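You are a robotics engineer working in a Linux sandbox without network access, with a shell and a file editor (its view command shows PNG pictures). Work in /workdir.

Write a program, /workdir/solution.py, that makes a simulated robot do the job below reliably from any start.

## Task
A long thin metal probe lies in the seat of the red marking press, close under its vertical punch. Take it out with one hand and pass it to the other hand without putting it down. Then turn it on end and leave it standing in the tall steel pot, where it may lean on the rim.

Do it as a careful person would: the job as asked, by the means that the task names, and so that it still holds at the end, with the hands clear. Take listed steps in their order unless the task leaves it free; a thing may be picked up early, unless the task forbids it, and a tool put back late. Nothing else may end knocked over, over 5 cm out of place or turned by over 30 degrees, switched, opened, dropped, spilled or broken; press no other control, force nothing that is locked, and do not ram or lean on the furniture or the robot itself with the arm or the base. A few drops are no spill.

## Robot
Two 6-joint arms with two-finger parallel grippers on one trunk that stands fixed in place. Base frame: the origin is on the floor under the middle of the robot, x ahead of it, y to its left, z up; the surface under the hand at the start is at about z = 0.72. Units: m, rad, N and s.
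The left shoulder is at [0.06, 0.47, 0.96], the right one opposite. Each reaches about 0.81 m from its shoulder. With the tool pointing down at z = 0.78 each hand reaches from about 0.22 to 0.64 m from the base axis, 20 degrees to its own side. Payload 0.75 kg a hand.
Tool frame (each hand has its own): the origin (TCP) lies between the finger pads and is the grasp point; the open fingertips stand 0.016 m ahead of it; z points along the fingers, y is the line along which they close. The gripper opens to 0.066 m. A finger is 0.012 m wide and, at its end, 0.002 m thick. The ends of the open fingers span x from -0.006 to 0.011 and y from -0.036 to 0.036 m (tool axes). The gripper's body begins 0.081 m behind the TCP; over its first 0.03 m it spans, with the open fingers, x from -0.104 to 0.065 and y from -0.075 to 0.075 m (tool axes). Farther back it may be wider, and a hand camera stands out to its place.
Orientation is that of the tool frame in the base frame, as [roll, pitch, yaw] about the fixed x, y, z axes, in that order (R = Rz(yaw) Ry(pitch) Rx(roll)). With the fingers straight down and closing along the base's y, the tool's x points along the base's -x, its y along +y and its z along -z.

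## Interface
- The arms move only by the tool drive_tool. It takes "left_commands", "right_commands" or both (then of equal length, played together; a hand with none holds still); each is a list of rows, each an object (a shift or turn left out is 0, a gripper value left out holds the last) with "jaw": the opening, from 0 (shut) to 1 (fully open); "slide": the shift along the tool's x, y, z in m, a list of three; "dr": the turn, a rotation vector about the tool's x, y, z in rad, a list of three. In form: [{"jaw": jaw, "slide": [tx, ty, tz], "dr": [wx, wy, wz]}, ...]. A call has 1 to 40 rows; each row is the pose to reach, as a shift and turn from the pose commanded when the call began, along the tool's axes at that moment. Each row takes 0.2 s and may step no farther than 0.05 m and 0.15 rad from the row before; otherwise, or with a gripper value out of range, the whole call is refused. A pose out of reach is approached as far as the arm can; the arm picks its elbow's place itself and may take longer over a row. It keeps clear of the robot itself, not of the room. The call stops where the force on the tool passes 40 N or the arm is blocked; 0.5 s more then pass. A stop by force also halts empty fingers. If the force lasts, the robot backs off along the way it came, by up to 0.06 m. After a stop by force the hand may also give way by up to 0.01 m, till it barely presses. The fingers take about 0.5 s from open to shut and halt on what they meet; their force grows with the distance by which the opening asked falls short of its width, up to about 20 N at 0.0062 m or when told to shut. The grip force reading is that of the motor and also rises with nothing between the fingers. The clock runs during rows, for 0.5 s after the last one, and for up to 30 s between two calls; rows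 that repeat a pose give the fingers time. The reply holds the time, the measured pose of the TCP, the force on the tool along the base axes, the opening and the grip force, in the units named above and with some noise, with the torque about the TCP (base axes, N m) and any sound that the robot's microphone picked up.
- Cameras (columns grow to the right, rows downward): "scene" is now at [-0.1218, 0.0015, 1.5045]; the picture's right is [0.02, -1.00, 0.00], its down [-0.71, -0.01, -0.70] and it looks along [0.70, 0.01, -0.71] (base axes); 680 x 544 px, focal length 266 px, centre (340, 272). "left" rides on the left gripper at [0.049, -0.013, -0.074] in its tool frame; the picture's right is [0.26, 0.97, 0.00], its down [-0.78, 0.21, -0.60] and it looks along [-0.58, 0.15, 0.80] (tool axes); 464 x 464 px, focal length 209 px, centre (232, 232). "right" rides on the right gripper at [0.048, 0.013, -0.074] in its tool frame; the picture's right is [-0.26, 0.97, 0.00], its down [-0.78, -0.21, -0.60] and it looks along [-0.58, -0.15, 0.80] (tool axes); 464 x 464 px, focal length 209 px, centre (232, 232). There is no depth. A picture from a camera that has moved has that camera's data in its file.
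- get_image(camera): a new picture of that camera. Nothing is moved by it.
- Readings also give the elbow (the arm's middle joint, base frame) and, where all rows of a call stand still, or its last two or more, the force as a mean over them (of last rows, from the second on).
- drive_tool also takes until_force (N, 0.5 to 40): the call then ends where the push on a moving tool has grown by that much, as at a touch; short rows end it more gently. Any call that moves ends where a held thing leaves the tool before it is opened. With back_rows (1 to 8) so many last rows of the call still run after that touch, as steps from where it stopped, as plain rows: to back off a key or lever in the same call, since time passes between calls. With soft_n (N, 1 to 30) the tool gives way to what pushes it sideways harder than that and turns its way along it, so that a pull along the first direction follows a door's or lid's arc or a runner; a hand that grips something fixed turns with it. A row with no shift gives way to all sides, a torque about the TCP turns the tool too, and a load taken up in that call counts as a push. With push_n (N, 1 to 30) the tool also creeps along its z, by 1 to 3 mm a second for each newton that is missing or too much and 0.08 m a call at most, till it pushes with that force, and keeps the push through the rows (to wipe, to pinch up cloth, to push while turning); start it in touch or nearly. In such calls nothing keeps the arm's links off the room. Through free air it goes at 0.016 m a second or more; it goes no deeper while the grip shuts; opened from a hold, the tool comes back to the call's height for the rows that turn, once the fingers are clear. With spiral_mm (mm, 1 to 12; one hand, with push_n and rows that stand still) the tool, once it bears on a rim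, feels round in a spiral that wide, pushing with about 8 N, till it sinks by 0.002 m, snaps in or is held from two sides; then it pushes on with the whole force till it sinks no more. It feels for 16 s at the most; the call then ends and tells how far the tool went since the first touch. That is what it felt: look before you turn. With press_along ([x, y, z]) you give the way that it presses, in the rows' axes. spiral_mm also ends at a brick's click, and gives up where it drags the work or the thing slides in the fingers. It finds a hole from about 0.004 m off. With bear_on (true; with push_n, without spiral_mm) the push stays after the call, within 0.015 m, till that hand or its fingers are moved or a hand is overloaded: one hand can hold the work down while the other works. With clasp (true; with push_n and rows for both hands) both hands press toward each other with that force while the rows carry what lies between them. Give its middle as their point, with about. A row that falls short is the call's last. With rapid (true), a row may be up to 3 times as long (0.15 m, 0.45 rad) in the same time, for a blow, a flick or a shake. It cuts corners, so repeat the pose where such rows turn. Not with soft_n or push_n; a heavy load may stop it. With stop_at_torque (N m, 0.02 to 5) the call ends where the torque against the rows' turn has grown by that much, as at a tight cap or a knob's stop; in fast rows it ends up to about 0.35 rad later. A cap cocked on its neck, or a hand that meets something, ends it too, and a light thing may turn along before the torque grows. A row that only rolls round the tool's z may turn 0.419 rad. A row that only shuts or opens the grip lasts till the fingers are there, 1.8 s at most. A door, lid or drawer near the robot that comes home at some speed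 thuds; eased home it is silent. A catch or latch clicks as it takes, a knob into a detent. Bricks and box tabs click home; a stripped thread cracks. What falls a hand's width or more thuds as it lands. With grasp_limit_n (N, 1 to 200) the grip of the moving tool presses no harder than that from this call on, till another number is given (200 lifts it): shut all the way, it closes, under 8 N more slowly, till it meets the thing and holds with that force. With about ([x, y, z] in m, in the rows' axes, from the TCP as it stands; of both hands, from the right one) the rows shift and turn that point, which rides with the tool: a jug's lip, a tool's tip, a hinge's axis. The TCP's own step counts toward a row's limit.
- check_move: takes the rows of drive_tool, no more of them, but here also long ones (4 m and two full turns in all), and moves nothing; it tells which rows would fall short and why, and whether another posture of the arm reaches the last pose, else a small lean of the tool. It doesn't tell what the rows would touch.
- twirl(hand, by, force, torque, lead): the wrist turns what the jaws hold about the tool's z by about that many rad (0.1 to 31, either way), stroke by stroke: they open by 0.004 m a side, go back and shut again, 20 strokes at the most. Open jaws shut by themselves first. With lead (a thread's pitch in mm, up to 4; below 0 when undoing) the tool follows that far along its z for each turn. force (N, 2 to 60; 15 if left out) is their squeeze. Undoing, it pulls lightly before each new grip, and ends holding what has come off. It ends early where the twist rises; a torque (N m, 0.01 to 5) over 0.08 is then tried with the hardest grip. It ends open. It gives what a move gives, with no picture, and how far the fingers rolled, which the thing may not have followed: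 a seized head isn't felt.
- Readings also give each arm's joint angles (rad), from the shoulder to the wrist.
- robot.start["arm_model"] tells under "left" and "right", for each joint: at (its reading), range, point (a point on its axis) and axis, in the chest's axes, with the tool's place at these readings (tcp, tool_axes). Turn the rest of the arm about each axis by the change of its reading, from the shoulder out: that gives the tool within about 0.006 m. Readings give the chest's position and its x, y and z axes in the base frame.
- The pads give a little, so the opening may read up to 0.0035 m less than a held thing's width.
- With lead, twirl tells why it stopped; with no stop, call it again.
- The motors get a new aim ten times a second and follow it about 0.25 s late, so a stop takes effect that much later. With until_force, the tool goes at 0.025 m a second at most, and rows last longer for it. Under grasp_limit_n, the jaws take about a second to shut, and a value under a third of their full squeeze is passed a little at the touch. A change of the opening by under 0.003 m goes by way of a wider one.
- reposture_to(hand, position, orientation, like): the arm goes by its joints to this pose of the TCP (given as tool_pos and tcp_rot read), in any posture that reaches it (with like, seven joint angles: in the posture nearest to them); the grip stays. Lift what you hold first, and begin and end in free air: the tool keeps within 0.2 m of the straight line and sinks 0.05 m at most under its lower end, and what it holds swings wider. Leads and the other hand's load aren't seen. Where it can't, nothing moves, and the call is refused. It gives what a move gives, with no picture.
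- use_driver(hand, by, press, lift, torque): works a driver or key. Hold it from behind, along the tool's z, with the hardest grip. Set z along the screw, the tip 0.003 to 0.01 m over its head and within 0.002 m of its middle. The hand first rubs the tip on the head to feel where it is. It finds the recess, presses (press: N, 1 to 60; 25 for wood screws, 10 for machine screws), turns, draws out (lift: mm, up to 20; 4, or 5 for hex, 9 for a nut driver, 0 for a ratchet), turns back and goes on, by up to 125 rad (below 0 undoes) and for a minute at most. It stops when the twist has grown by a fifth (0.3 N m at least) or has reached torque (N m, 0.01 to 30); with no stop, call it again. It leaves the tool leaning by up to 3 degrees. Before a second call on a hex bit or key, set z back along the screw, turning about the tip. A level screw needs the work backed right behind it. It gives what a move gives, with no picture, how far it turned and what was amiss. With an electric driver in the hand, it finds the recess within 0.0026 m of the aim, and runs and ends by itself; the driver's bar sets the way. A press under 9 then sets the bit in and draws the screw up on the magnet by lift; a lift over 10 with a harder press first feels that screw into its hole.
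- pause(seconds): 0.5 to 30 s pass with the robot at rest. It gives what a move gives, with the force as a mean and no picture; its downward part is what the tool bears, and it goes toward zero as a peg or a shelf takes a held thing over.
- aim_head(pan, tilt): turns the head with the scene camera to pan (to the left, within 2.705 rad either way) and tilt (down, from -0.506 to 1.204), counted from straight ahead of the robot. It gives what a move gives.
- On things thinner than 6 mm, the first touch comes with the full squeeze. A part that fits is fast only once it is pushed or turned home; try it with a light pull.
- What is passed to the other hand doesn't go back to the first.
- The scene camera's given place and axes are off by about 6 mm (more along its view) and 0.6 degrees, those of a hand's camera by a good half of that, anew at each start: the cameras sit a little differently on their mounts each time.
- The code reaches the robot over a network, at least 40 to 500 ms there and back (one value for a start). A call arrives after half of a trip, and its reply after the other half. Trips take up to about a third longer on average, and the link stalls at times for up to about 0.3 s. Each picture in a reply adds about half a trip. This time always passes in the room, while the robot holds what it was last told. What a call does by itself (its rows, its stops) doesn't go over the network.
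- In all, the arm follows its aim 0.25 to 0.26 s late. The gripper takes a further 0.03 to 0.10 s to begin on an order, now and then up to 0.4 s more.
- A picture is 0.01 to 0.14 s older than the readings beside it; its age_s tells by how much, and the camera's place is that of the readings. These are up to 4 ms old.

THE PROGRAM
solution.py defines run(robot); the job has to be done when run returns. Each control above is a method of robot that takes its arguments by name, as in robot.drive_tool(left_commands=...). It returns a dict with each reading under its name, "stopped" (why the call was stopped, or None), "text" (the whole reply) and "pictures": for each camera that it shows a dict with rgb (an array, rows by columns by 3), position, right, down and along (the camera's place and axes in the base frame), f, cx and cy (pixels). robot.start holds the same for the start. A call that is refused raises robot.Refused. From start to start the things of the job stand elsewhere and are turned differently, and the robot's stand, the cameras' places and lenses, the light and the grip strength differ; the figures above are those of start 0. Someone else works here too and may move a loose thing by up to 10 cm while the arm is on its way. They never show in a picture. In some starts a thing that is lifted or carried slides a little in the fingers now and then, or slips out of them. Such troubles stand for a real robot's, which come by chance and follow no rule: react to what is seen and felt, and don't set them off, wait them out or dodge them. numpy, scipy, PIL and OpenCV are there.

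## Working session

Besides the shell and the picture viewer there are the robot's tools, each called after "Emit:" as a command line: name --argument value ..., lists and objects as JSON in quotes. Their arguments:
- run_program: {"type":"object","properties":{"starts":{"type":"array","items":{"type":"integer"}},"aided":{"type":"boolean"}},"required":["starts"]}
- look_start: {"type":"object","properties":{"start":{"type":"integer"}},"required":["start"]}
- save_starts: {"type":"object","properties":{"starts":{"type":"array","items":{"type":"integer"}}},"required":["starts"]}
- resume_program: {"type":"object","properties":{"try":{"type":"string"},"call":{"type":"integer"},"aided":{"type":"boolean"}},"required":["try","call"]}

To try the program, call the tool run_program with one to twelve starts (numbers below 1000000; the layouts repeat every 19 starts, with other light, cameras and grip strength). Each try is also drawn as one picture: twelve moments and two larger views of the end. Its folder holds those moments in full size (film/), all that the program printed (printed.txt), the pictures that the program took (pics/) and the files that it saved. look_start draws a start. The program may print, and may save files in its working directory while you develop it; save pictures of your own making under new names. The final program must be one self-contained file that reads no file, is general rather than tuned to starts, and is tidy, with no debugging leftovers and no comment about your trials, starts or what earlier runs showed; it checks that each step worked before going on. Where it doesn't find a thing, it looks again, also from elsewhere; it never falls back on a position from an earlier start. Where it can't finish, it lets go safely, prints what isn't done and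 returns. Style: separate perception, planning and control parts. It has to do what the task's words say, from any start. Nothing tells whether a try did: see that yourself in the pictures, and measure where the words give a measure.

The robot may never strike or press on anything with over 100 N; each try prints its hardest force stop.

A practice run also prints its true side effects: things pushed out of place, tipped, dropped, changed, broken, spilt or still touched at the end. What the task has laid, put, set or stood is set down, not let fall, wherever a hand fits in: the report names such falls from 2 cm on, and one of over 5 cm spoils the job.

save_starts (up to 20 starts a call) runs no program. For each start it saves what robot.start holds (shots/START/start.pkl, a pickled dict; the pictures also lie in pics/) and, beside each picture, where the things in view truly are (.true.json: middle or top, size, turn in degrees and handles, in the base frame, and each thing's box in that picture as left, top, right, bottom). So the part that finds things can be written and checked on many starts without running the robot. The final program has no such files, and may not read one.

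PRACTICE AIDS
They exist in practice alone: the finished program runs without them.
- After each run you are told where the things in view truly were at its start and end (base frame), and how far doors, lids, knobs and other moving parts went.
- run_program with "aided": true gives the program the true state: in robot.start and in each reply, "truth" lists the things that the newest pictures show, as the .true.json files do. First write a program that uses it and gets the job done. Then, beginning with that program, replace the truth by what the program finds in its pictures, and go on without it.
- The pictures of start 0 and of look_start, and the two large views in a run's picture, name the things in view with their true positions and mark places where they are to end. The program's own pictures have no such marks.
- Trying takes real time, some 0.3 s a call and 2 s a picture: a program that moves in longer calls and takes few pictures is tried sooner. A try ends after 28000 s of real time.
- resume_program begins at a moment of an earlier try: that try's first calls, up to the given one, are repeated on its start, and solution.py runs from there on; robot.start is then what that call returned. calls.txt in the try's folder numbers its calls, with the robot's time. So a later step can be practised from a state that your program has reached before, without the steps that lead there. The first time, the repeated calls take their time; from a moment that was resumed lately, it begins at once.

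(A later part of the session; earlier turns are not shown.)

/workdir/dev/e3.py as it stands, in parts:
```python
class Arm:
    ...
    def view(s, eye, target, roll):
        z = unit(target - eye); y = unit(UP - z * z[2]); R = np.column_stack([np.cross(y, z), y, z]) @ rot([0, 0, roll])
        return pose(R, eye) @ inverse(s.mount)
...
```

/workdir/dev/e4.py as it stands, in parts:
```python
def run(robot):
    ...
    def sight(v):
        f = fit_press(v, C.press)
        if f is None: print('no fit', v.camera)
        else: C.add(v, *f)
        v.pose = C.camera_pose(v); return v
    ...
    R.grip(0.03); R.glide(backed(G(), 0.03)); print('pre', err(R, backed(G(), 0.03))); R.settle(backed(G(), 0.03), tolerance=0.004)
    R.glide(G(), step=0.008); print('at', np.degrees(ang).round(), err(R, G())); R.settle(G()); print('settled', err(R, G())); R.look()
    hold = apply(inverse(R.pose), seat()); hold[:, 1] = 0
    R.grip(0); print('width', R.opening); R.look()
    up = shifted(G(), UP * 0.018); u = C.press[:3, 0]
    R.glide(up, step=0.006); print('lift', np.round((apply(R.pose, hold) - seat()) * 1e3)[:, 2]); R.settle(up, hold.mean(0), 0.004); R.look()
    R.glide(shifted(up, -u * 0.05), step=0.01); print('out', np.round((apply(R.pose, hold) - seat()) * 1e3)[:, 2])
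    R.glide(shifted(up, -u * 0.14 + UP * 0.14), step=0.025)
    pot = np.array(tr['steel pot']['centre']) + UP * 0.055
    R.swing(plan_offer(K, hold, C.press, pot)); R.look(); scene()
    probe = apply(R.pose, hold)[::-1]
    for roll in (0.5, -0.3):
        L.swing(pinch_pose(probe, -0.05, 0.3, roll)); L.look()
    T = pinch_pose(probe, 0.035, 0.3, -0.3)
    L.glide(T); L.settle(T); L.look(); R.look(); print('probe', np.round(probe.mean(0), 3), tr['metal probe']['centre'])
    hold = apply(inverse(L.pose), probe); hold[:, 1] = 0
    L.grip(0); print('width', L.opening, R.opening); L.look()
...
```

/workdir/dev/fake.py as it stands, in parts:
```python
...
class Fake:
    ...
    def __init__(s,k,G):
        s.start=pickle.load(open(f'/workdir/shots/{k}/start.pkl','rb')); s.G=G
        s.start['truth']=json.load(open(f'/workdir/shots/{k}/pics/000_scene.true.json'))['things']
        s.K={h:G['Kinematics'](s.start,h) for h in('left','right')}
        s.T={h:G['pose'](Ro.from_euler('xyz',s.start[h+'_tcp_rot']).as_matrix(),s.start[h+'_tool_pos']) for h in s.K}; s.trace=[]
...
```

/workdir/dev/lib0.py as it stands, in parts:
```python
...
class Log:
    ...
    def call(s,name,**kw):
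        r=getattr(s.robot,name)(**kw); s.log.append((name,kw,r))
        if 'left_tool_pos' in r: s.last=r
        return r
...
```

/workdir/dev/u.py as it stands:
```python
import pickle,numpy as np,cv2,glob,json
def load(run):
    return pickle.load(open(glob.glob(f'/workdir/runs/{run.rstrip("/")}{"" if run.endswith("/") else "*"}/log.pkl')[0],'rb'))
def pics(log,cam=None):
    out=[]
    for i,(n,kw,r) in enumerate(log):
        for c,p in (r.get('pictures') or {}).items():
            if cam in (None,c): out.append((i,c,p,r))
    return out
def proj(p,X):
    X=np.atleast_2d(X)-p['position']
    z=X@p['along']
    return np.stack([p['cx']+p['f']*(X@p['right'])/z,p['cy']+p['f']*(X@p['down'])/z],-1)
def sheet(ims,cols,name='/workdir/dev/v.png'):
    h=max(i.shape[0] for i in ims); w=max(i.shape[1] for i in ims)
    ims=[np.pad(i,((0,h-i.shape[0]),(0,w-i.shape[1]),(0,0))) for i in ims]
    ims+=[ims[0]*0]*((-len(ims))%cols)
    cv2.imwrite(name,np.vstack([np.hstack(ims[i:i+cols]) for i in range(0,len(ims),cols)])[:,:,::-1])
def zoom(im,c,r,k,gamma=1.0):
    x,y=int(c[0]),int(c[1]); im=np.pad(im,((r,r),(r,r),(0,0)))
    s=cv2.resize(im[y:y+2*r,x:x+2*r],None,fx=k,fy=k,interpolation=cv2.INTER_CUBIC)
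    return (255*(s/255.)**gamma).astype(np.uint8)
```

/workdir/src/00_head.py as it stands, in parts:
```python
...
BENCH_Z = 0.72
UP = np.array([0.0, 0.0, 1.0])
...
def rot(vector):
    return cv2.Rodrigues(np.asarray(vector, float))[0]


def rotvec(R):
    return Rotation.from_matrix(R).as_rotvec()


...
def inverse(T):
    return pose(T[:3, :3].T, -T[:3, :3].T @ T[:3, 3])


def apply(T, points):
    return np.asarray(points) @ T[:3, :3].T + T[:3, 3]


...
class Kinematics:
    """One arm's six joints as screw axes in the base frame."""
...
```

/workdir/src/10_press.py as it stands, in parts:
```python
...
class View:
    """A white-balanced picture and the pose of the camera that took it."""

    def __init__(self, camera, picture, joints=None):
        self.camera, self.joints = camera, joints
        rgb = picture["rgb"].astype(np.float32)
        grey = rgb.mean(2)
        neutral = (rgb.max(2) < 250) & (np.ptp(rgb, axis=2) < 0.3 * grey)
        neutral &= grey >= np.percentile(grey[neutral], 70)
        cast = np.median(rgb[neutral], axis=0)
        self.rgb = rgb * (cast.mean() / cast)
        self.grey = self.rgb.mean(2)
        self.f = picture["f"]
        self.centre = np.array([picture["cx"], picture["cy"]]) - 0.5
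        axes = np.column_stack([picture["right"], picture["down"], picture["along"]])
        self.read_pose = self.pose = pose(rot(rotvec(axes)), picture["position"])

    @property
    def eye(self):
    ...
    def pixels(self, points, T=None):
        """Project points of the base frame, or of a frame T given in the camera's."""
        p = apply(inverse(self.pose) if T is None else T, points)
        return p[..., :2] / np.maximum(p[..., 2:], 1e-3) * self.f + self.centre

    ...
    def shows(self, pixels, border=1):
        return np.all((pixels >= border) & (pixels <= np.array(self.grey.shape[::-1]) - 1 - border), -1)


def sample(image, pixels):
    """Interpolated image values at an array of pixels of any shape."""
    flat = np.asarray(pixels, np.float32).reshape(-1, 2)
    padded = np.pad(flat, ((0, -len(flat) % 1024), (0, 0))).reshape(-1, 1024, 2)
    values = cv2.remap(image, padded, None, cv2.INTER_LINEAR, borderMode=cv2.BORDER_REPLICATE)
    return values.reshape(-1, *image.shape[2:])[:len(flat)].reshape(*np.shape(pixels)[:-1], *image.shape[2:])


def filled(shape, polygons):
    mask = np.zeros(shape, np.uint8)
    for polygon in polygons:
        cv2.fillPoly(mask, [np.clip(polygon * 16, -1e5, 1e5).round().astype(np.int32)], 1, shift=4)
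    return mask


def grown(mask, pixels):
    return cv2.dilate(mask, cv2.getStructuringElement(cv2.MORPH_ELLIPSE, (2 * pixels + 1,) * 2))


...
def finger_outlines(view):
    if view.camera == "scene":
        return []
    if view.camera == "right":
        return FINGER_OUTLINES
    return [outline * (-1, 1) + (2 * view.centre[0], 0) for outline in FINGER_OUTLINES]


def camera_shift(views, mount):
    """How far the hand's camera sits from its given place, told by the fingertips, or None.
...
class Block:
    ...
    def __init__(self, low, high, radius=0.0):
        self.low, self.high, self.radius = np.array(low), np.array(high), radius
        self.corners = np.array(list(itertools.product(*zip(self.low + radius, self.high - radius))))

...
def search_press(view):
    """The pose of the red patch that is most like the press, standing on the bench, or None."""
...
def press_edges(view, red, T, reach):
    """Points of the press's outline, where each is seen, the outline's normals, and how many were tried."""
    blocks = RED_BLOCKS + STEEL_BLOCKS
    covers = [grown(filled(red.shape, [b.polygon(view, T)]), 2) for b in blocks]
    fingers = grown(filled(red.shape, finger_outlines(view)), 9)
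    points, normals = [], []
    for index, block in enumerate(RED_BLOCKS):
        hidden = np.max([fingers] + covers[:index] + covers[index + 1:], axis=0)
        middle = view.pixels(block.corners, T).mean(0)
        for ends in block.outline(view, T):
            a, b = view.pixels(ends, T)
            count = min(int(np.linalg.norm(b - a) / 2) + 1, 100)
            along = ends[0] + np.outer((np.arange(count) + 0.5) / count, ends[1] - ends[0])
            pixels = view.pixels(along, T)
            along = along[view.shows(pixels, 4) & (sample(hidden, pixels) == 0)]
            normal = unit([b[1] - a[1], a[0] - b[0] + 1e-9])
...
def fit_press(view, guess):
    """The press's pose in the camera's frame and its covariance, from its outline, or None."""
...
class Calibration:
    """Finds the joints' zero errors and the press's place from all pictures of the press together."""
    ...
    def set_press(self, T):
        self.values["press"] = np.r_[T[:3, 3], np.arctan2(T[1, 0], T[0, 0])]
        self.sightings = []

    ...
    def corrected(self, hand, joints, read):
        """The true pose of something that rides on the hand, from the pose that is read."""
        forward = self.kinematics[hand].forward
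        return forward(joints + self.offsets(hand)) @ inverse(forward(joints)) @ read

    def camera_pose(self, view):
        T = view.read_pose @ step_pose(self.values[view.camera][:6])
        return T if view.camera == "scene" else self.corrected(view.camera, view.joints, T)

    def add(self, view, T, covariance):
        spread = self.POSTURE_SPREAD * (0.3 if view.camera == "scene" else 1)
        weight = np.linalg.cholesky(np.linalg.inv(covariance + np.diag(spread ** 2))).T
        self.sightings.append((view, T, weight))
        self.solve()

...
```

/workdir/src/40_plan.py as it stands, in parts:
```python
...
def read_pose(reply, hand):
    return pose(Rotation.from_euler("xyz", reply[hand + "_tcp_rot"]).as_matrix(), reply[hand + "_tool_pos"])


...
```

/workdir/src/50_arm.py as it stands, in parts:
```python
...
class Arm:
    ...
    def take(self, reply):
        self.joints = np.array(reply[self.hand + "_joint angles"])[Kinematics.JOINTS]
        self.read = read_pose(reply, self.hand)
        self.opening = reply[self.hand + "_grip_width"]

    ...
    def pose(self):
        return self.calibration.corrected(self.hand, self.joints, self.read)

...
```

View /workdir/dev/v.png

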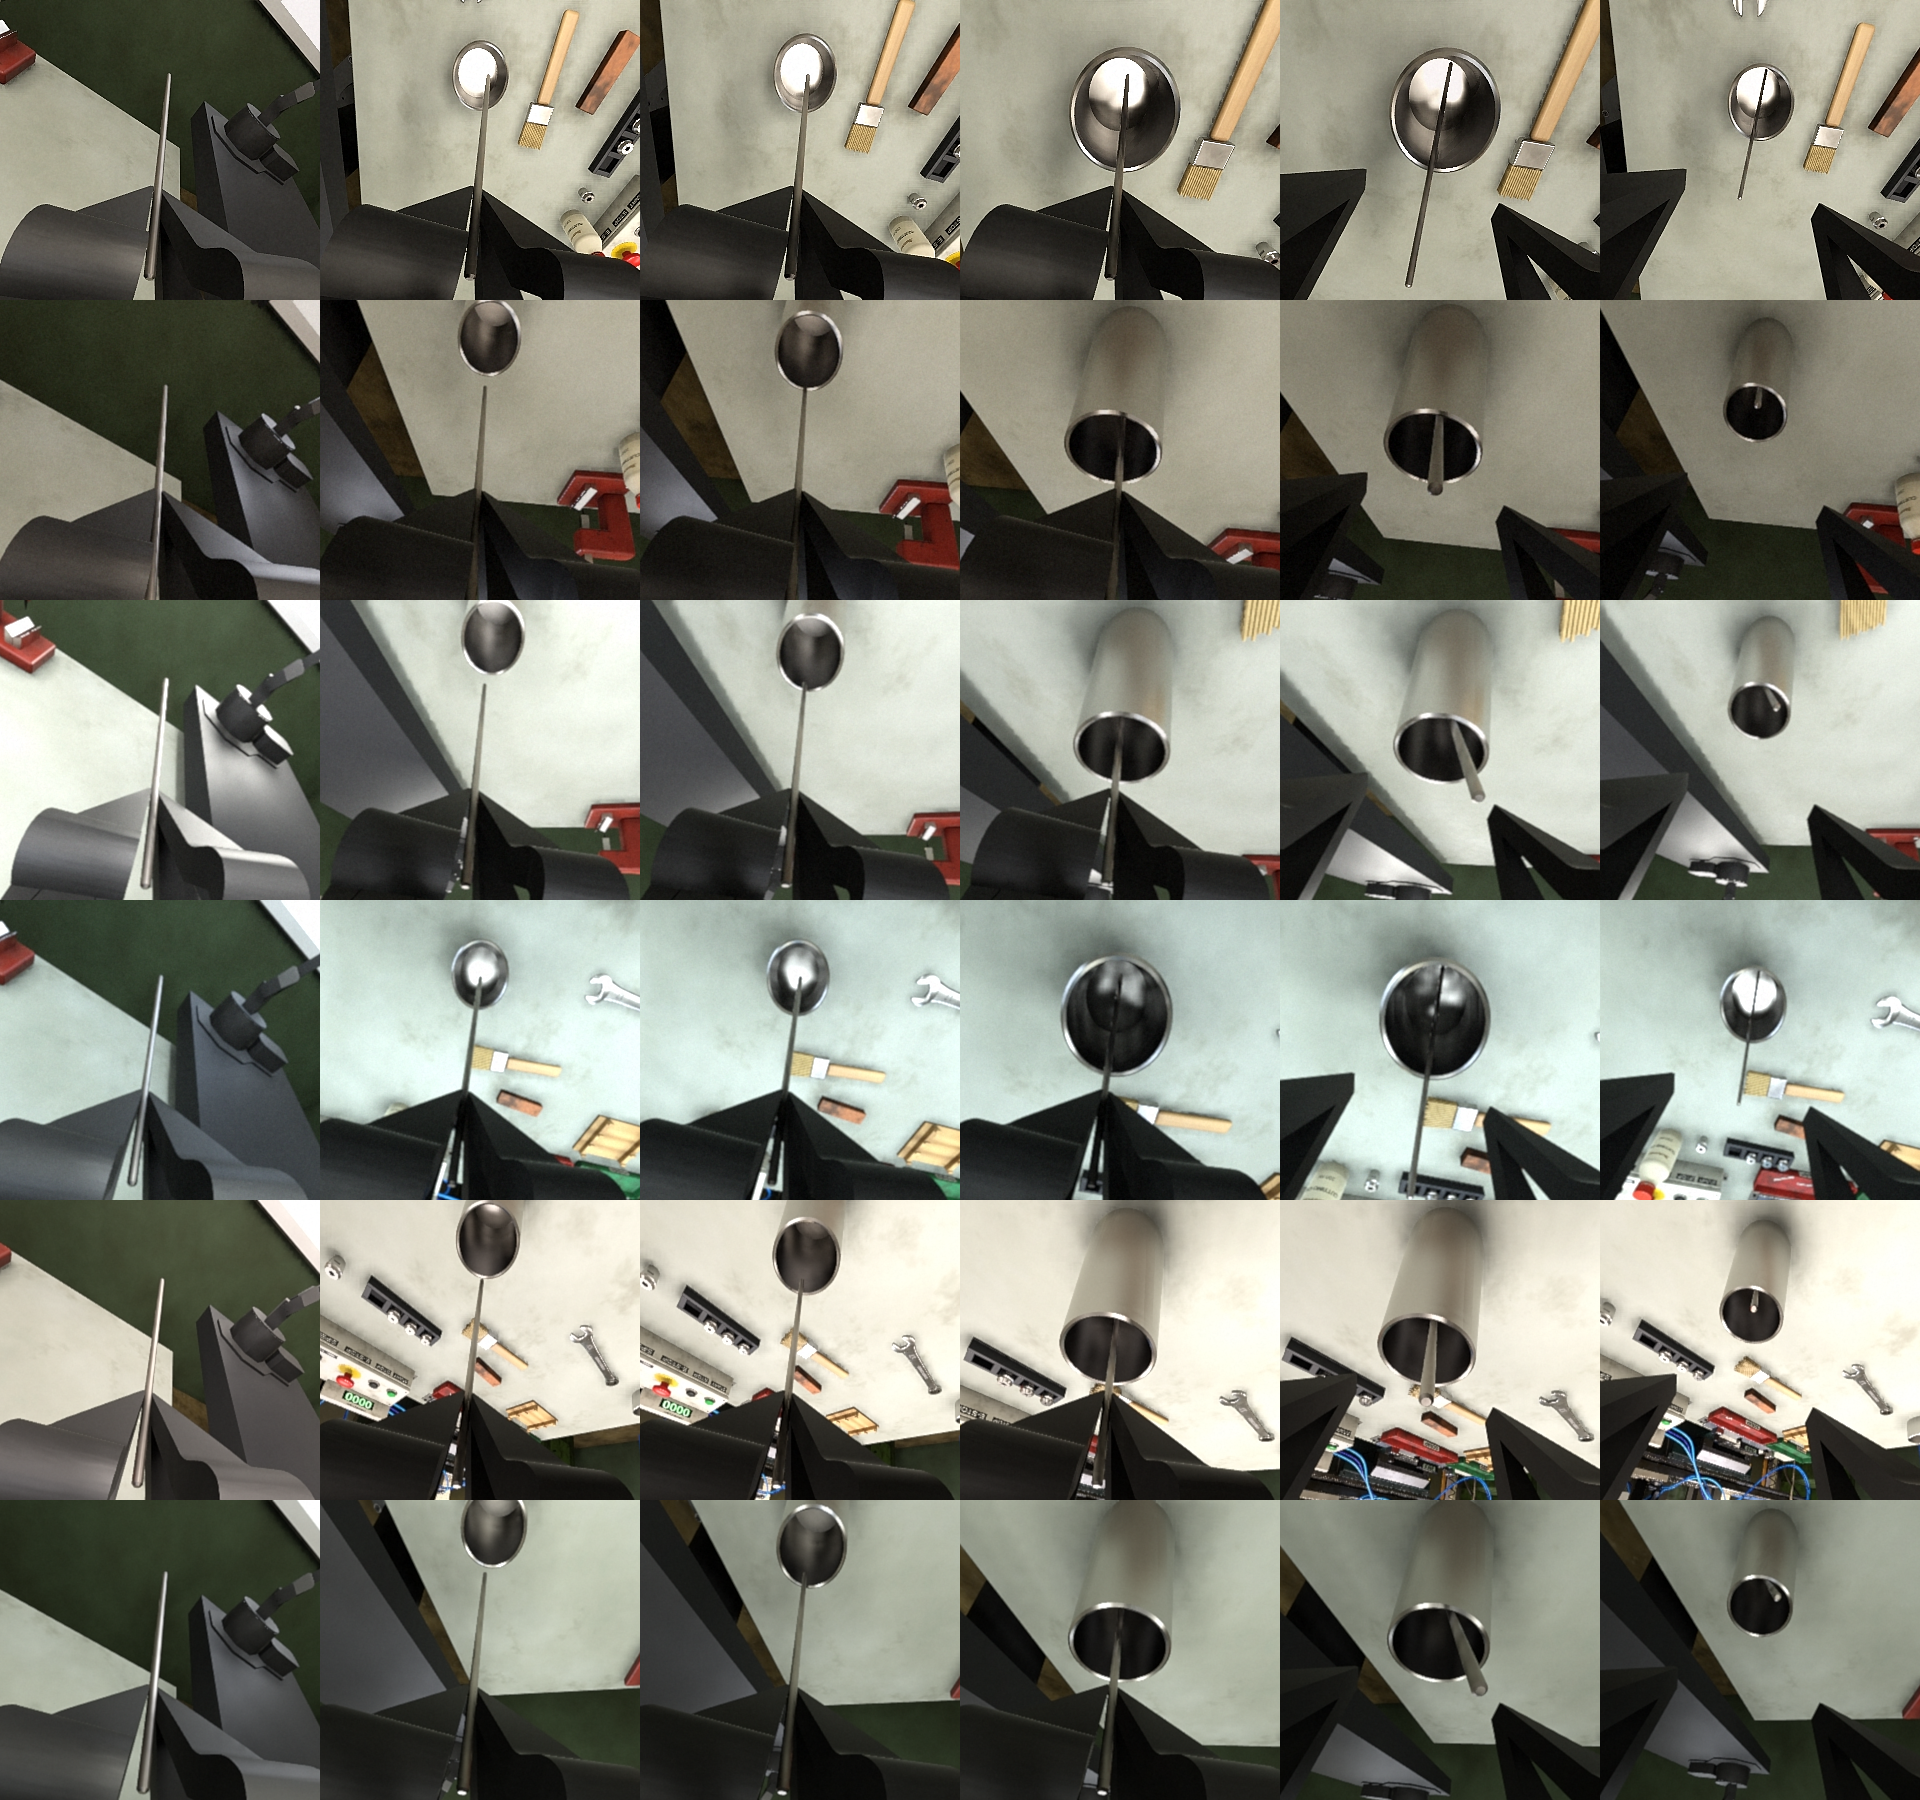

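```bash
cd /workdir/dev && cat > d.py <<'EOF'
# replays the calibration on a logged run and returns its views
import sys,pickle,os
exec(''.join(open('/workdir/src/'+f).read() for f in sorted(os.listdir('/workdir/src')) if f[:2] in ('00','10','20','30','40')))
from u import *
np.set_printoptions(linewidth=220,suppress=True,precision=3)
def replay(run):
    L=load(run+'/'); st=L[0][2]
    K={h:Kinematics(st,h) for h in('left','right')}
    M={h:inverse(read_pose(st,h))@View(h,st['pictures'][h]).pose for h in K}
    C=Calibration(K,M); V=[]; last=st
    for i,(n,kw,r) in enumerate(L[1:],1):
        if 'left_tool_pos' in r: last=r
        for c,p in (r.get('pictures') or {}).items():
            v=View(c,p,None if c=='scene' else np.array(last[c+'_joint angles'])[Kinematics.JOINTS]); v.i=i; v.last=last; v.truth={t['name']:t for t in r.get('truth',[])}; V.append(v)
    f=f'/workdir/runs/{run}/cal.pkl'
    if os.path.exists(f): C.values=pickle.load(open(f,'rb'))
    else:
        C.set_press(search_press(V[0]))
        for h,s in (('right',V[1:4]),('left',V[4:7])):
            sh=camera_shift(s,M[h])
            if sh is not None: C.shifts[h]=sh
        for v in V[:8]:
            v.pose=C.camera_pose(v); r=fit_press(v,C.press)
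            if r: C.add(v,*r)
        pickle.dump(C.values,open(f,'wb'))
    for v in V:
        v.pose=C.camera_pose(v); v.tool={h:C.corrected(h,np.array(v.last[h+'_joint angles'])[Kinematics.JOINTS],read_pose(v.last,h)) for h in K}
    return C,V
RUNS=['005_start0']+[f'006_start{s}' for s in (1,2,3,4,5,7,9,15)]
EOF
cat > t10.py <<'EOF'
from d import *
ims=[]
for run in RUNS:
    C,V=replay(run); pot=np.array(V[0].truth['steel pot']['centre'])+UP*0.055
    g=np.arange(-0.06,0.06,0.0006); G=np.stack(np.meshgrid(g,g,[0.0]),-1)[:,:,0]
    row=[v for v in V if v.camera=='scene'][:2]+[v for v in V[12:] if v.camera=='left' and v.shows(v.pixels(pot),5) and apply(inverse(v.pose),pot)[2]>0.05]
    row=[np.clip(sample(v.rgb,v.pixels(pot+G)),0,255).astype(np.uint8) for v in row][:9]
    ims+=row+[row[0]*0]*(9-len(row))
sheet(ims,9)
EOF
time python t10.py
```

```text
real	0m25.673s
user	0m25.529s
sys	0m0.260s
```

View /workdir/dev/v.png

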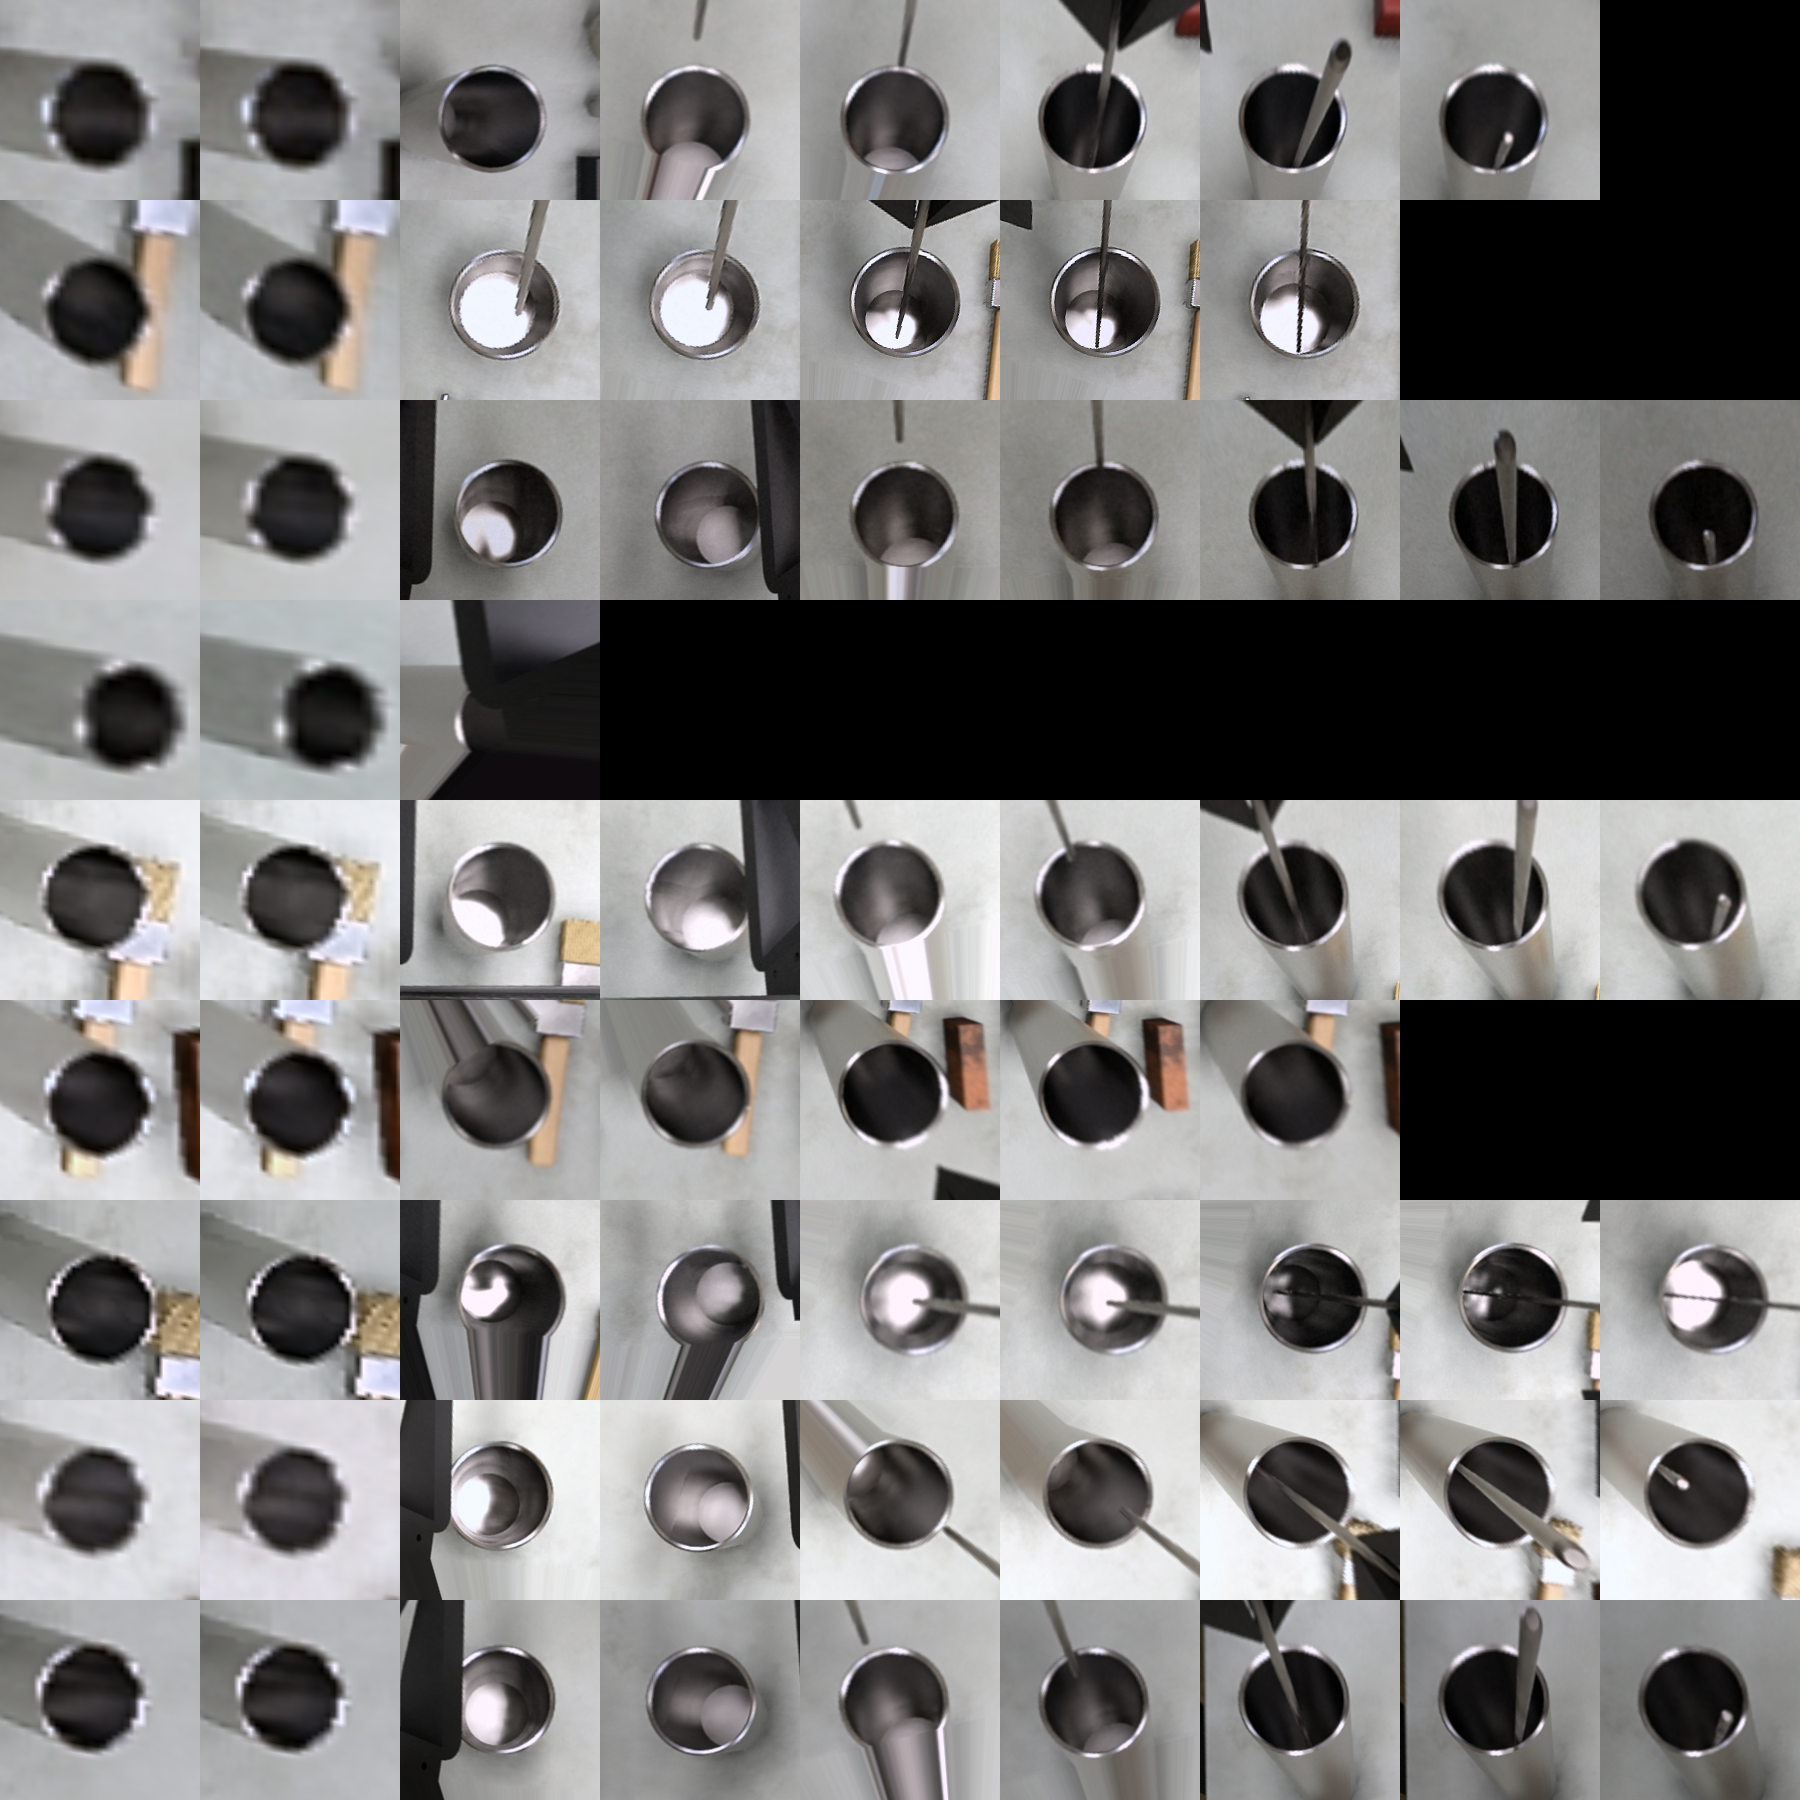

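```bash
cd /workdir && cat > src/20_pot.py <<'EOF'
# ---- The pot

POT_HEIGHT, POT_DEPTH, MOUTH_RADIUS = 0.110, 0.103, 0.0295


def level_grid(middle, reach, step):
    """Points of a level square about the middle, rows along y and columns along x."""
    ticks = np.arange(-reach, reach + step / 2, step)
    return middle + np.stack(np.meshgrid(ticks, ticks, [0.0]), -1)[:, :, 0]


def shade_at(view, points):
    """The logarithm of the brightness at these points, and which of them are in sight."""
    pixels = view.pixels(points)
    hidden = sample(view.hidden, pixels) > 0
    return np.log(sample(view.grey, pixels) + 25), view.shows(pixels) & ~hidden


def fit_mouth(view, middle):
    """The middle of the round dark mouth near this point and how clear its edge is (1 at best)."""
    angles = np.linspace(0, 2 * np.pi, 72, endpoint=False)
    spokes = np.column_stack([np.cos(angles), np.sin(angles), 0 * angles])
    radius = MOUTH_RADIUS
    for reach in (0.006, 0.003):
        radii = radius + np.arange(-reach - 0.0015, reach + 0.0016, 0.00025)
        shade, seen = shade_at(view, middle + radii[:, None] * spokes[:, None])
        rise = shade[:, 12:] - shade[:, :-12]
        good = seen.all(1) & (rise.max(1) > 0.1)
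        if good.sum() < 36:
            return middle, 0.0
        edge = (middle + radii[6 + rise.argmax(1), None] * spokes)[good, :2]
        fit = least_squares(lambda c: np.linalg.norm(edge - c[:2], axis=1) - c[2], np.r_[middle[:2], radius],
                            loss="cauchy", f_scale=0.0007)
        middle, radius = np.r_[fit.x[:2], middle[2]], fit.x[2]
    tolerance = max(0.001, 0.5 * np.linalg.norm(middle - view.eye) / view.f)
    if abs(radius - MOUTH_RADIUS) > 0.003:
        return middle, 0.0
    return middle, np.sum(np.abs(fit.fun) < tolerance) / max(seen.all(1).sum(), 48)


def find_pot(view, around, reach):
    """The middle of the pot's mouth within reach of a point, or None."""
    step = 0.002
    grid = level_grid(np.r_[around[:2], BENCH_Z + POT_HEIGHT], reach + 0.04, step)
    shade, seen = shade_at(view, grid)
    shade = cv2.GaussianBlur(shade, (0, 0), 0.7)
    angles = np.linspace(0, 2 * np.pi, 32, endpoint=False)
    score = np.zeros(shade.shape)
    for spoke in np.column_stack([np.sin(angles), np.cos(angles)]) / step:
        inner, outer = (np.roll(np.where(seen, shade, np.nan), -np.round(spoke * r).astype(int), (0, 1))
                        for r in (MOUTH_RADIUS - 0.005, MOUTH_RADIUS + 0.004))
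        score += np.nan_to_num(np.clip(outer - inner, -0.3, 0.5)) / 0.5 / len(angles)
    peaks = np.argwhere((score == ndimage.maximum_filter(score, 15)) & (score > 0.3))
    options = []
    for row, column in sorted(peaks, key=lambda peak: -score[tuple(peak)])[:10]:
        middle, clarity = fit_mouth(view, grid[row, column])
        if clarity > 0.6:
            options.append((clarity + score[row, column], middle))
    return max(options, key=lambda option: option[0])[1] if options else None


EOF
python - <<'EOF'
import re
p='/workdir/src/10_press.py'; s=open(p).read()
s=s.replace('''        self.read_pose = self.pose = pose(rot(rotvec(axes)), picture["position"])
''','''        self.read_pose = self.pose = pose(rot(rotvec(axes)), picture["position"])
        self.hidden = grown(filled(grey.shape, finger_outlines(self) if fingers_open else []), 9)
''').replace("def __init__(self, camera, picture, joints=None):","def __init__(self, camera, picture, joints=None, fingers_open=True):")
s=s.replace("    fingers = grown(filled(red.shape, finger_outlines(view)), 9)\n","").replace("np.max([fingers] + covers","np.max([view.hidden] + covers")
open(p,'w').write(s)
p='/workdir/dev/d.py'; s=open(p).read()
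s=s.replace("[Kinematics.JOINTS]); v.i=i","[Kinematics.JOINTS],c=='scene' or last[c+'_grip_width']>0.06); v.i=i")
open(p,'w').write(s)
EOF
cd dev && cat > t11.py <<'EOF'
from d import *
import time
for run in RUNS:
    C,V=replay(run); pot=np.array(V[0].truth['steel pot']['centre'])+UP*0.055
    out=[]
    for v in [v for v in V if v.camera=='scene']+[v for v in V[12:] if v.camera=='left' and v.shows(v.pixels(pot),5) and apply(inverse(v.pose),pot)[2]>0.05]:
        t=time.time(); p=find_pot(v,np.array([0.55,0.0,0]),0.6) if v.camera=='scene' else find_pot(v,pot,0.13)
        out.append(f'{v.camera[0]}{v.i}:'+('None' if p is None else f'{np.round((p-pot)[:2]*1e3).astype(int)}{fit_mouth(v,p)[1]:.2f}'))
    print(run,*out,round(time.time()-t,2))
for k in range(19):
    st=pickle.load(open(f'/workdir/shots/{k}/start.pkl','rb')); tr={t['name']:t for t in json.load(open(f'/workdir/shots/{k}/pics/000_scene.true.json'))['things']}
    v=View('scene',st['pictures']['scene']); t=time.time(); p=find_pot(v,np.array([0.55,0,0]),0.6)
    print(k,None if p is None else (p.round(3),round(fit_mouth(v,p)[1],2)),tr.get('steel pot',{}).get('centre'),round(time.time()-t,2))
EOF
python t11.py
```

```text
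005_start0 s4:[-1  9]0.71 s35:[-1  9]0.69 s54:None s64:[-1  9]0.67 s67:[0 8]0.58 s73:[0 9]0.61 l38:[-6 11]0.94 l58:[-3 12]0.95 l63:[-3 12]0.89 l66:[-5 12]0.97 l69:[-5 12]0.93 l71:[-5 12]0.99 0.03
006_start1 s4:[-3  6]0.78 s35:[-3  6]0.88 s52:[-3  6]0.68 s63:[-3  6]0.75 s67:[-2  7]0.75 s73:[-3  7]0.69 l56:None l62:None l66:None l69:None l71:None 0.03
006_start2 s4:[0 5]0.75 s37:[-1  5]0.71 s52:None s59:[0 5]0.58 s62:None s68:[0 5]0.61 l39:[5 8]0.67 l41:[5 9]0.82 l56:[ 2 10]0.92 l58:[ 2 10]0.88 l61:[2 9]0.94 l64:[2 9]0.89 l66:[2 9]1.00 0.04
006_start3 s4:[17 11]0.72 s36:[18 10]0.69 s52:[ 338 -409]0.00 l38:None 0.01
006_start4 s5:[-3 -1]0.85 s36:[-3 -1]0.78 s54:[-3 -2]0.71 s65:[-3 -1]0.78 s70:[-4 -1]0.83 s77:[-3 -1]0.82 l39:None l41:None l58:[-6 -3]0.93 l64:[-6 -3]0.93 l69:[-4 -3]0.96 l72:[-4 -3]0.92 l74:[-5 -4]0.86 0.02
006_start5 s5:[-1  2]0.82 s37:[-1  2]0.83 s53:[-1  2]0.62 s60:[-1  2]0.85 s63:[-1  2]0.65 s69:[-1  2]0.85 l57:[-3 -4]0.80 l59:[-3 -4]0.79 l62:[-5 -5]1.00 l65:[-5 -4]1.00 l67:[-4 -4]0.96 0.06
006_start7 s4:[1 5]0.90 s37:[1 5]0.96 s54:[3 5]0.69 s65:[1 5]0.90 s69:[1 5]0.92 s75:[1 5]0.96 l40:[ 7 -2]0.64 l42:[ 7 -1]0.77 l58:[8 0]0.71 l64:[8 0]0.68 l68:[ 7 -1]0.88 l71:[ 7 -2]0.90 l73:None 0.02
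006_start9 s4:[-4  0]0.75 s35:[-4  0]0.81 s52:None s59:[-4  1]0.82 s62:None s68:[-3  0]0.72 l37:[-1 -3]0.71 l39:[-1 -1]0.60 l56:[-2 -4]0.83 l58:[-2 -4]0.88 l61:[-2 -5]0.94 l64:[-1 -5]0.93 l66:[-1 -4]0.96 0.05
006_start15 s4:[-6 -1]0.81 s37:[-6 -1]0.75 s54:[-5 -1]0.69 s61:[-6 -1]0.79 s65:[-6 -1]0.75 s72:[-6 -1]0.71 l40:[0 0]0.77 l42:[1 0]0.81 l58:[-4  2]1.00 l60:[-4  2]0.94 l64:[-4  0]0.96 l67:[-4  0]0.89 l69:[-4  1]1.00 0.02
0 (array([0.481, 0.101, 0.83 ]), np.float64(0.72)) [0.477, 0.102, 0.775] 0.15
1 (array([0.356, 0.292, 0.83 ]), np.float64(0.88)) [0.37, 0.3, 0.775] 0.15
2 (array([0.411, 0.133, 0.83 ]), np.float64(0.65)) [0.42, 0.14, 0.775] 0.14
3 (array([ 0.875, -0.243,  0.83 ]), np.float64(0.58)) [0.709, 0.216, 0.775] 0.18
4 (array([0.339, 0.17 , 0.83 ]), np.float64(0.85)) [0.34, 0.171, 0.775] 0.14
5 (array([0.406, 0.305, 0.83 ]), np.float64(0.88)) [0.406, 0.303, 0.775] 0.16
6 (array([1.189, 0.104, 0.83 ]), np.float64(0.68)) [0.697, 0.214, 0.775] 0.17
7 (array([0.31 , 0.213, 0.83 ]), np.float64(0.92)) [0.317, 0.2, 0.775] 0.15
8 (array([0.481, 0.209, 0.83 ]), np.float64(0.65)) [0.483, 0.215, 0.775] 0.17
9 (array([0.368, 0.184, 0.83 ]), np.float64(0.85)) [0.377, 0.173, 0.775] 0.16
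10 (array([0.48 , 0.289, 0.83 ]), np.float64(0.68)) [0.48, 0.292, 0.775] 0.17
11 (array([0.443, 0.122, 0.83 ]), np.float64(0.65)) [0.436, 0.118, 0.775] 0.16
12 (array([0.372, 0.063, 0.83 ]), np.float64(0.65)) [0.372, 0.07, 0.775] 0.16
13 (array([0.42 , 0.191, 0.83 ]), np.float64(0.76)) [0.43, 0.202, 0.775] 0.14
14 (array([0.399, 0.092, 0.83 ]), np.float64(0.76)) [0.416, 0.095, 0.775] 0.15
15 (array([0.324, 0.165, 0.83 ]), np.float64(0.81)) [0.334, 0.164, 0.775] 0.16
16 (array([0.43 , 0.132, 0.83 ]), np.float64(0.79)) [0.43, 0.127, 0.775] 0.17
17 (array([0.383, 0.174, 0.83 ]), np.float64(0.69)) [0.382, 0.162, 0.775] 0.15
18 (array([0.375, 0.222, 0.83 ]), np.float64(0.68)) [0.375, 0.219, 0.775] 0.16
```

```bash
cd /workdir && cat > src/20_pot.py <<'EOF'
# ---- The pot

POT_HEIGHT, POT_DEPTH, MOUTH_RADIUS = 0.110, 0.103, 0.0295


def level_grid(middle, reach, step):
    """Points of a level square about the middle, rows along y and columns along x."""
    ticks = np.arange(-reach, reach + step / 2, step)
    return middle + np.stack(np.meshgrid(ticks, ticks, [0.0]), -1)[:, :, 0]


def shade_at(view, points):
    """The logarithm of the brightness at these points, and which of them are in sight."""
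    pixels = view.pixels(points)
    return np.log(sample(view.grey, pixels) + 25), view.shows(pixels) & (sample(view.hidden, pixels) == 0)


def fit_mouth(view, middle):
    """The middle of the round dark mouth near this point, and the share of its edge that is seen."""
    angles = np.linspace(0, 2 * np.pi, 72, endpoint=False)
    spokes = np.column_stack([np.cos(angles), np.sin(angles), 0 * angles])
    pixel = np.linalg.norm(middle - view.eye) / view.f
    radius, span = MOUTH_RADIUS, max(0.0015, pixel)
    for reach in (0.006, 0.003):
        radii = radius + np.arange(-reach, reach, 0.00025)
        (inner, _), (outer, seen) = (shade_at(view, middle + (radii[:, None] + side) * spokes[:, None])
                                     for side in (-span, span))
        rise, seen = outer - inner, seen.all(1)
        good = seen & (rise.max(1) > 0.15)
        if good.sum() < 36:
            return middle, 0.0
        edge = (middle + radii[rise.argmax(1), None] * spokes)[good, :2]
        fit = least_squares(lambda c: np.linalg.norm(edge - c[:2], axis=1) - c[2], np.r_[middle[:2], radius],
                            loss="cauchy", f_scale=span / 2)
        middle, radius = np.r_[fit.x[:2], middle[2]], fit.x[2]
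    on_circle = np.sum(np.abs(fit.fun) < 0.75 * span) / max(seen.sum(), 48)
    return middle, on_circle * (abs(radius - MOUTH_RADIUS) < 0.0035)


def find_pot(view, around, reach):
    """The middle of the pot's mouth within reach of a point, or None."""
    step = 0.002
    grid = level_grid(np.r_[around[:2], BENCH_Z + POT_HEIGHT], reach + 0.04, step)
    shade, seen = shade_at(view, grid)
    shade = np.where(seen, cv2.GaussianBlur(shade, (0, 0), 0.7), np.nan)
    angles = np.linspace(0, 2 * np.pi, 32, endpoint=False)
    contrast = np.zeros(shade.shape)
    for spoke in np.column_stack([np.sin(angles), np.cos(angles)]) / step:
        inner, outer = (np.roll(shade, -np.round(spoke * radius).astype(int), (0, 1))
                        for radius in (MOUTH_RADIUS - 0.005, MOUTH_RADIUS + 0.004))
        contrast += np.nan_to_num(np.clip((outer - inner) / 0.35, -1, 1)) / len(angles)
    best, found = 1.5, None
    for peak in map(tuple, np.argwhere((contrast == ndimage.maximum_filter(contrast, 15)) & (contrast > 0.5))):
        middle, roundness = fit_mouth(view, grid[peak])
        if DEBUG is not None: DEBUG.append((middle, contrast[peak], roundness))
        if contrast[peak] + roundness > best:
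            best, found = contrast[peak] + roundness, middle
    return found


EOF
cd dev && cat > t11.py <<'EOF'
from d import *
import d,time
T=[];F=[]
def test(name,v,pot,around,reach):
    d.DEBUG=[]; p=find_pot(v,around,reach); t=[c for c in d.DEBUG if np.linalg.norm(c[0]-pot)<0.03]
    F.extend((round(c[1]+c[2],2),round(c[1],2),round(c[2],2),name,c[0].round(2)) for c in d.DEBUG if np.linalg.norm(c[0]-pot)>0.03)
    return f'{name}:'+(f'{t[0][1]:.2f}+{t[0][2]:.2f}' if t else '-')
for run in RUNS:
    C,V=replay(run); pot=np.array(V[0].truth['steel pot']['centre'])+UP*0.055
    out=[]
    for v in [v for v in V if v.camera=='scene']+[v for v in V[12:] if v.camera=='left' and v.shows(v.pixels(pot),5) and apply(inverse(v.pose),pot)[2]>0.05]:
        out.append(test(f'{v.camera[0]}{v.i}',v,pot,*((np.array([0.55,0.0,0]),0.6) if v.camera=='scene' else (pot,0.2))))
    print(run[4:],*out)
out=[]
for k in range(19):
    st=pickle.load(open(f'/workdir/shots/{k}/start.pkl','rb')); tr={t['name']:t for t in json.load(open(f'/workdir/shots/{k}/pics/000_scene.true.json'))['things']}
    out.append(test(f'shot{k}',View('scene',st['pictures']['scene']),np.array(tr['steel pot']['centre'])+UP*0.055,np.array([0.55,0,0]),0.6))
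print(*out)
for f in sorted(F,key=lambda f:-f[0])[:12]: print(*f)
EOF
python t11.py
```

```text
start0 s4:1.00+0.99 s35:1.00+0.99 s54:- s64:1.00+0.96 s67:1.00+0.97 s73:1.00+0.89 l38:0.99+0.94 l58:0.81+0.96 l63:0.93+0.91 l66:1.00+0.97 l69:0.98+0.93 l71:1.00+1.00
start1 s4:1.00+0.97 s35:1.00+0.96 s52:1.00+0.86 s63:1.00+0.96 s67:1.00+0.93 s73:1.00+0.90 l56:- l62:- l66:0.63+0.64 l69:0.62+0.50 l71:0.61+0.65
start2 s4:1.00+0.88 s37:1.00+0.81 s52:0.96+0.75 s59:1.00+0.81 s62:1.00+0.74 s68:1.00+0.78 l39:0.60+0.62 l41:0.70+0.83 l56:0.88+0.92 l58:0.96+0.88 l61:1.00+0.94 l64:0.96+0.92 l66:1.00+1.00
start3 s4:1.00+0.94 s36:1.00+0.96 s52:0.56+0.61 l38:-
start4 s5:1.00+0.97 s36:1.00+0.97 s54:0.91+0.85 s65:1.00+0.97 s70:1.00+0.93 s77:1.00+0.93 l39:0.78+0.61 l41:- l58:0.97+0.93 l64:0.99+0.90 l69:1.00+0.97 l72:0.99+0.92 l74:1.00+0.92
start5 s5:1.00+0.96 s37:1.00+0.96 s53:0.93+0.72 s60:1.00+0.96 s63:0.88+0.76 s69:1.00+0.96 l57:0.83+0.80 l59:1.00+0.86 l62:1.00+1.00 l65:1.00+1.00 l67:1.00+0.97
start7 s4:1.00+0.97 s37:1.00+1.00 s54:0.88+0.81 s65:1.00+0.96 s69:1.00+0.97 s75:1.00+1.00 l40:0.63+0.65 l42:0.76+0.81 l58:0.84+0.81 l64:0.89+0.76 l68:0.87+0.88 l71:0.86+0.92 l73:0.52+0.62
start9 s4:1.00+0.92 s35:1.00+0.94 s52:0.87+0.74 s59:1.00+0.94 s62:- s68:1.00+0.88 l37:0.70+0.72 l39:0.73+0.64 l56:0.96+0.87 l58:1.00+0.90 l61:1.00+0.94 l64:0.97+0.94 l66:1.00+1.00
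start15 s4:1.00+0.85 s37:1.00+0.88 s54:0.96+0.83 s61:1.00+0.88 s65:1.00+0.82 s72:1.00+0.83 l40:0.59+0.75 l42:0.79+0.88 l58:0.77+1.00 l60:0.96+0.94 l64:1.00+0.97 l67:0.99+0.92 l69:1.00+0.99
shot0:1.00+0.92 shot1:1.00+0.97 shot2:1.00+0.90 shot3:0.62+0.60 shot4:1.00+0.92 shot5:1.00+0.92 shot6:0.51+0.57 shot7:1.00+1.00 shot8:0.92+0.81 shot9:1.00+0.99 shot10:1.00+0.90 shot11:1.00+0.93 shot12:1.00+0.81 shot13:1.00+0.90 shot14:1.00+0.92 shot15:1.00+0.94 shot16:1.00+0.92 shot17:1.00+0.93 shot18:1.00+0.92
1.81 0.88 0.93 shot1 [0.24 0.61 0.83]
1.76 0.81 0.94 shot14 [1.07 0.41 0.83]
1.74 0.81 0.93 shot6 [0.9  0.12 0.83]
1.7 0.96 0.74 s73 [0.55 0.15 0.83]
1.69 0.8 0.89 s67 [0.87 0.19 0.83]
1.68 0.79 0.89 s73 [0.87 0.19 0.83]
1.67 0.8 0.88 s35 [0.87 0.19 0.83]
1.65 0.79 0.86 s4 [0.87 0.19 0.83]
1.65 0.81 0.85 s35 [ 0.57 -0.37  0.83]
1.65 0.79 0.86 s65 [1.16 0.51 0.83]
1.65 0.81 0.83 s59 [0.79 0.29 0.83]
1.64 0.8 0.83 shot16 [0.79 0.55 0.83]
```

```bash
cd /workdir/dev && cat > t12.py <<'EOF'
from d import *
import d
A=[]
def test(v,pot,around,reach):
    d.DEBUG=[]; p=find_pot(v,around,reach)
    for m,c,r in d.DEBUG:
        if c+r<1.5: continue
        G=level_grid(m,0.045,0.002); rad=np.linalg.norm(G-m,axis=-1); sh,ok=shade_at(v,G)
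        out=sh[ok&(rad>0.034)&(rad<0.045)]; ins=sh[ok&(rad<0.025)]
        A.append((np.linalg.norm(m-pot)<0.03,v.camera,c+r,np.median(out)-np.percentile(ins,75),np.percentile(out,20)-np.percentile(ins,75),np.clip(sample(v.rgb,v.pixels(level_grid(m,0.075,0.001))),0,255).astype(np.uint8)))
for run in RUNS:
    C,V=replay(run); pot=np.array(V[0].truth['steel pot']['centre'])+UP*0.055
    for v in [v for v in V if v.camera=='scene']+[v for v in V[12:] if v.camera=='left' and v.shows(v.pixels(pot),5) and apply(inverse(v.pose),pot)[2]>0.05]:
        test(v,pot,*((np.array([0.55,0.0,0]),0.6) if v.camera=='scene' else (pot,0.2)))
for k in range(19):
    st=pickle.load(open(f'/workdir/shots/{k}/start.pkl','rb')); tr={t['name']:t for t in json.load(open(f'/workdir/shots/{k}/pics/000_scene.true.json'))['things']}
    test(View('scene',st['pictures']['scene']),np.array(tr['steel pot']['centre'])+UP*0.055,np.array([0.55,0,0]),0.6)
for t in (True,False):
    for c in ('scene','left'):
        X=np.array([a[2:5] for a in A if a[0]==t and a[1]==c]); print(t,c,len(X)); 
        if len(X): print(np.percentile(X,[0,5,15,50,85,95,100],axis=0).T)
F=sorted([a for a in A if not a[0]],key=lambda a:-a[2]-a[4]); print(np.array([a[2:5] for a in F[:12]]))
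sheet([a[5] for a in F[:24]],8)
EOF
python t12.py
```

```text
True scene 481
[[1.607 1.792 1.861 1.931 1.972 1.986 2.   ]
 [0.8   0.9   1.017 1.187 1.303 1.333 1.473]
 [0.021 0.699 0.743 0.892 1.017 1.056 1.105]]
True left 81
[[ 1.53   1.656  1.833  1.972  2.     2.     2.   ]
 [-0.171  0.103  0.774  1.185  1.264  1.302  1.358]
 [-0.381  0.002  0.673  0.954  1.056  1.129  1.165]]
False scene 106
[[ 1.501  1.504  1.515  1.541  1.629  1.679  1.812]
 [-0.073  0.096  0.226  0.576  0.747  0.94   1.599]
 [-0.741 -0.347 -0.176  0.095  0.509  0.625  0.657]]
False left 0
[[1.812 0.898 0.6  ]
 [1.535 0.941 0.657]
 [1.542 0.923 0.648]
 [1.542 0.942 0.631]
 [1.531 0.944 0.628]
 [1.542 0.937 0.613]
 [1.506 0.694 0.64 ]
 [1.517 0.927 0.629]
 [1.531 0.674 0.612]
 [1.518 0.679 0.615]
 [1.519 0.683 0.607]
 [1.525 0.65  0.592]]
```

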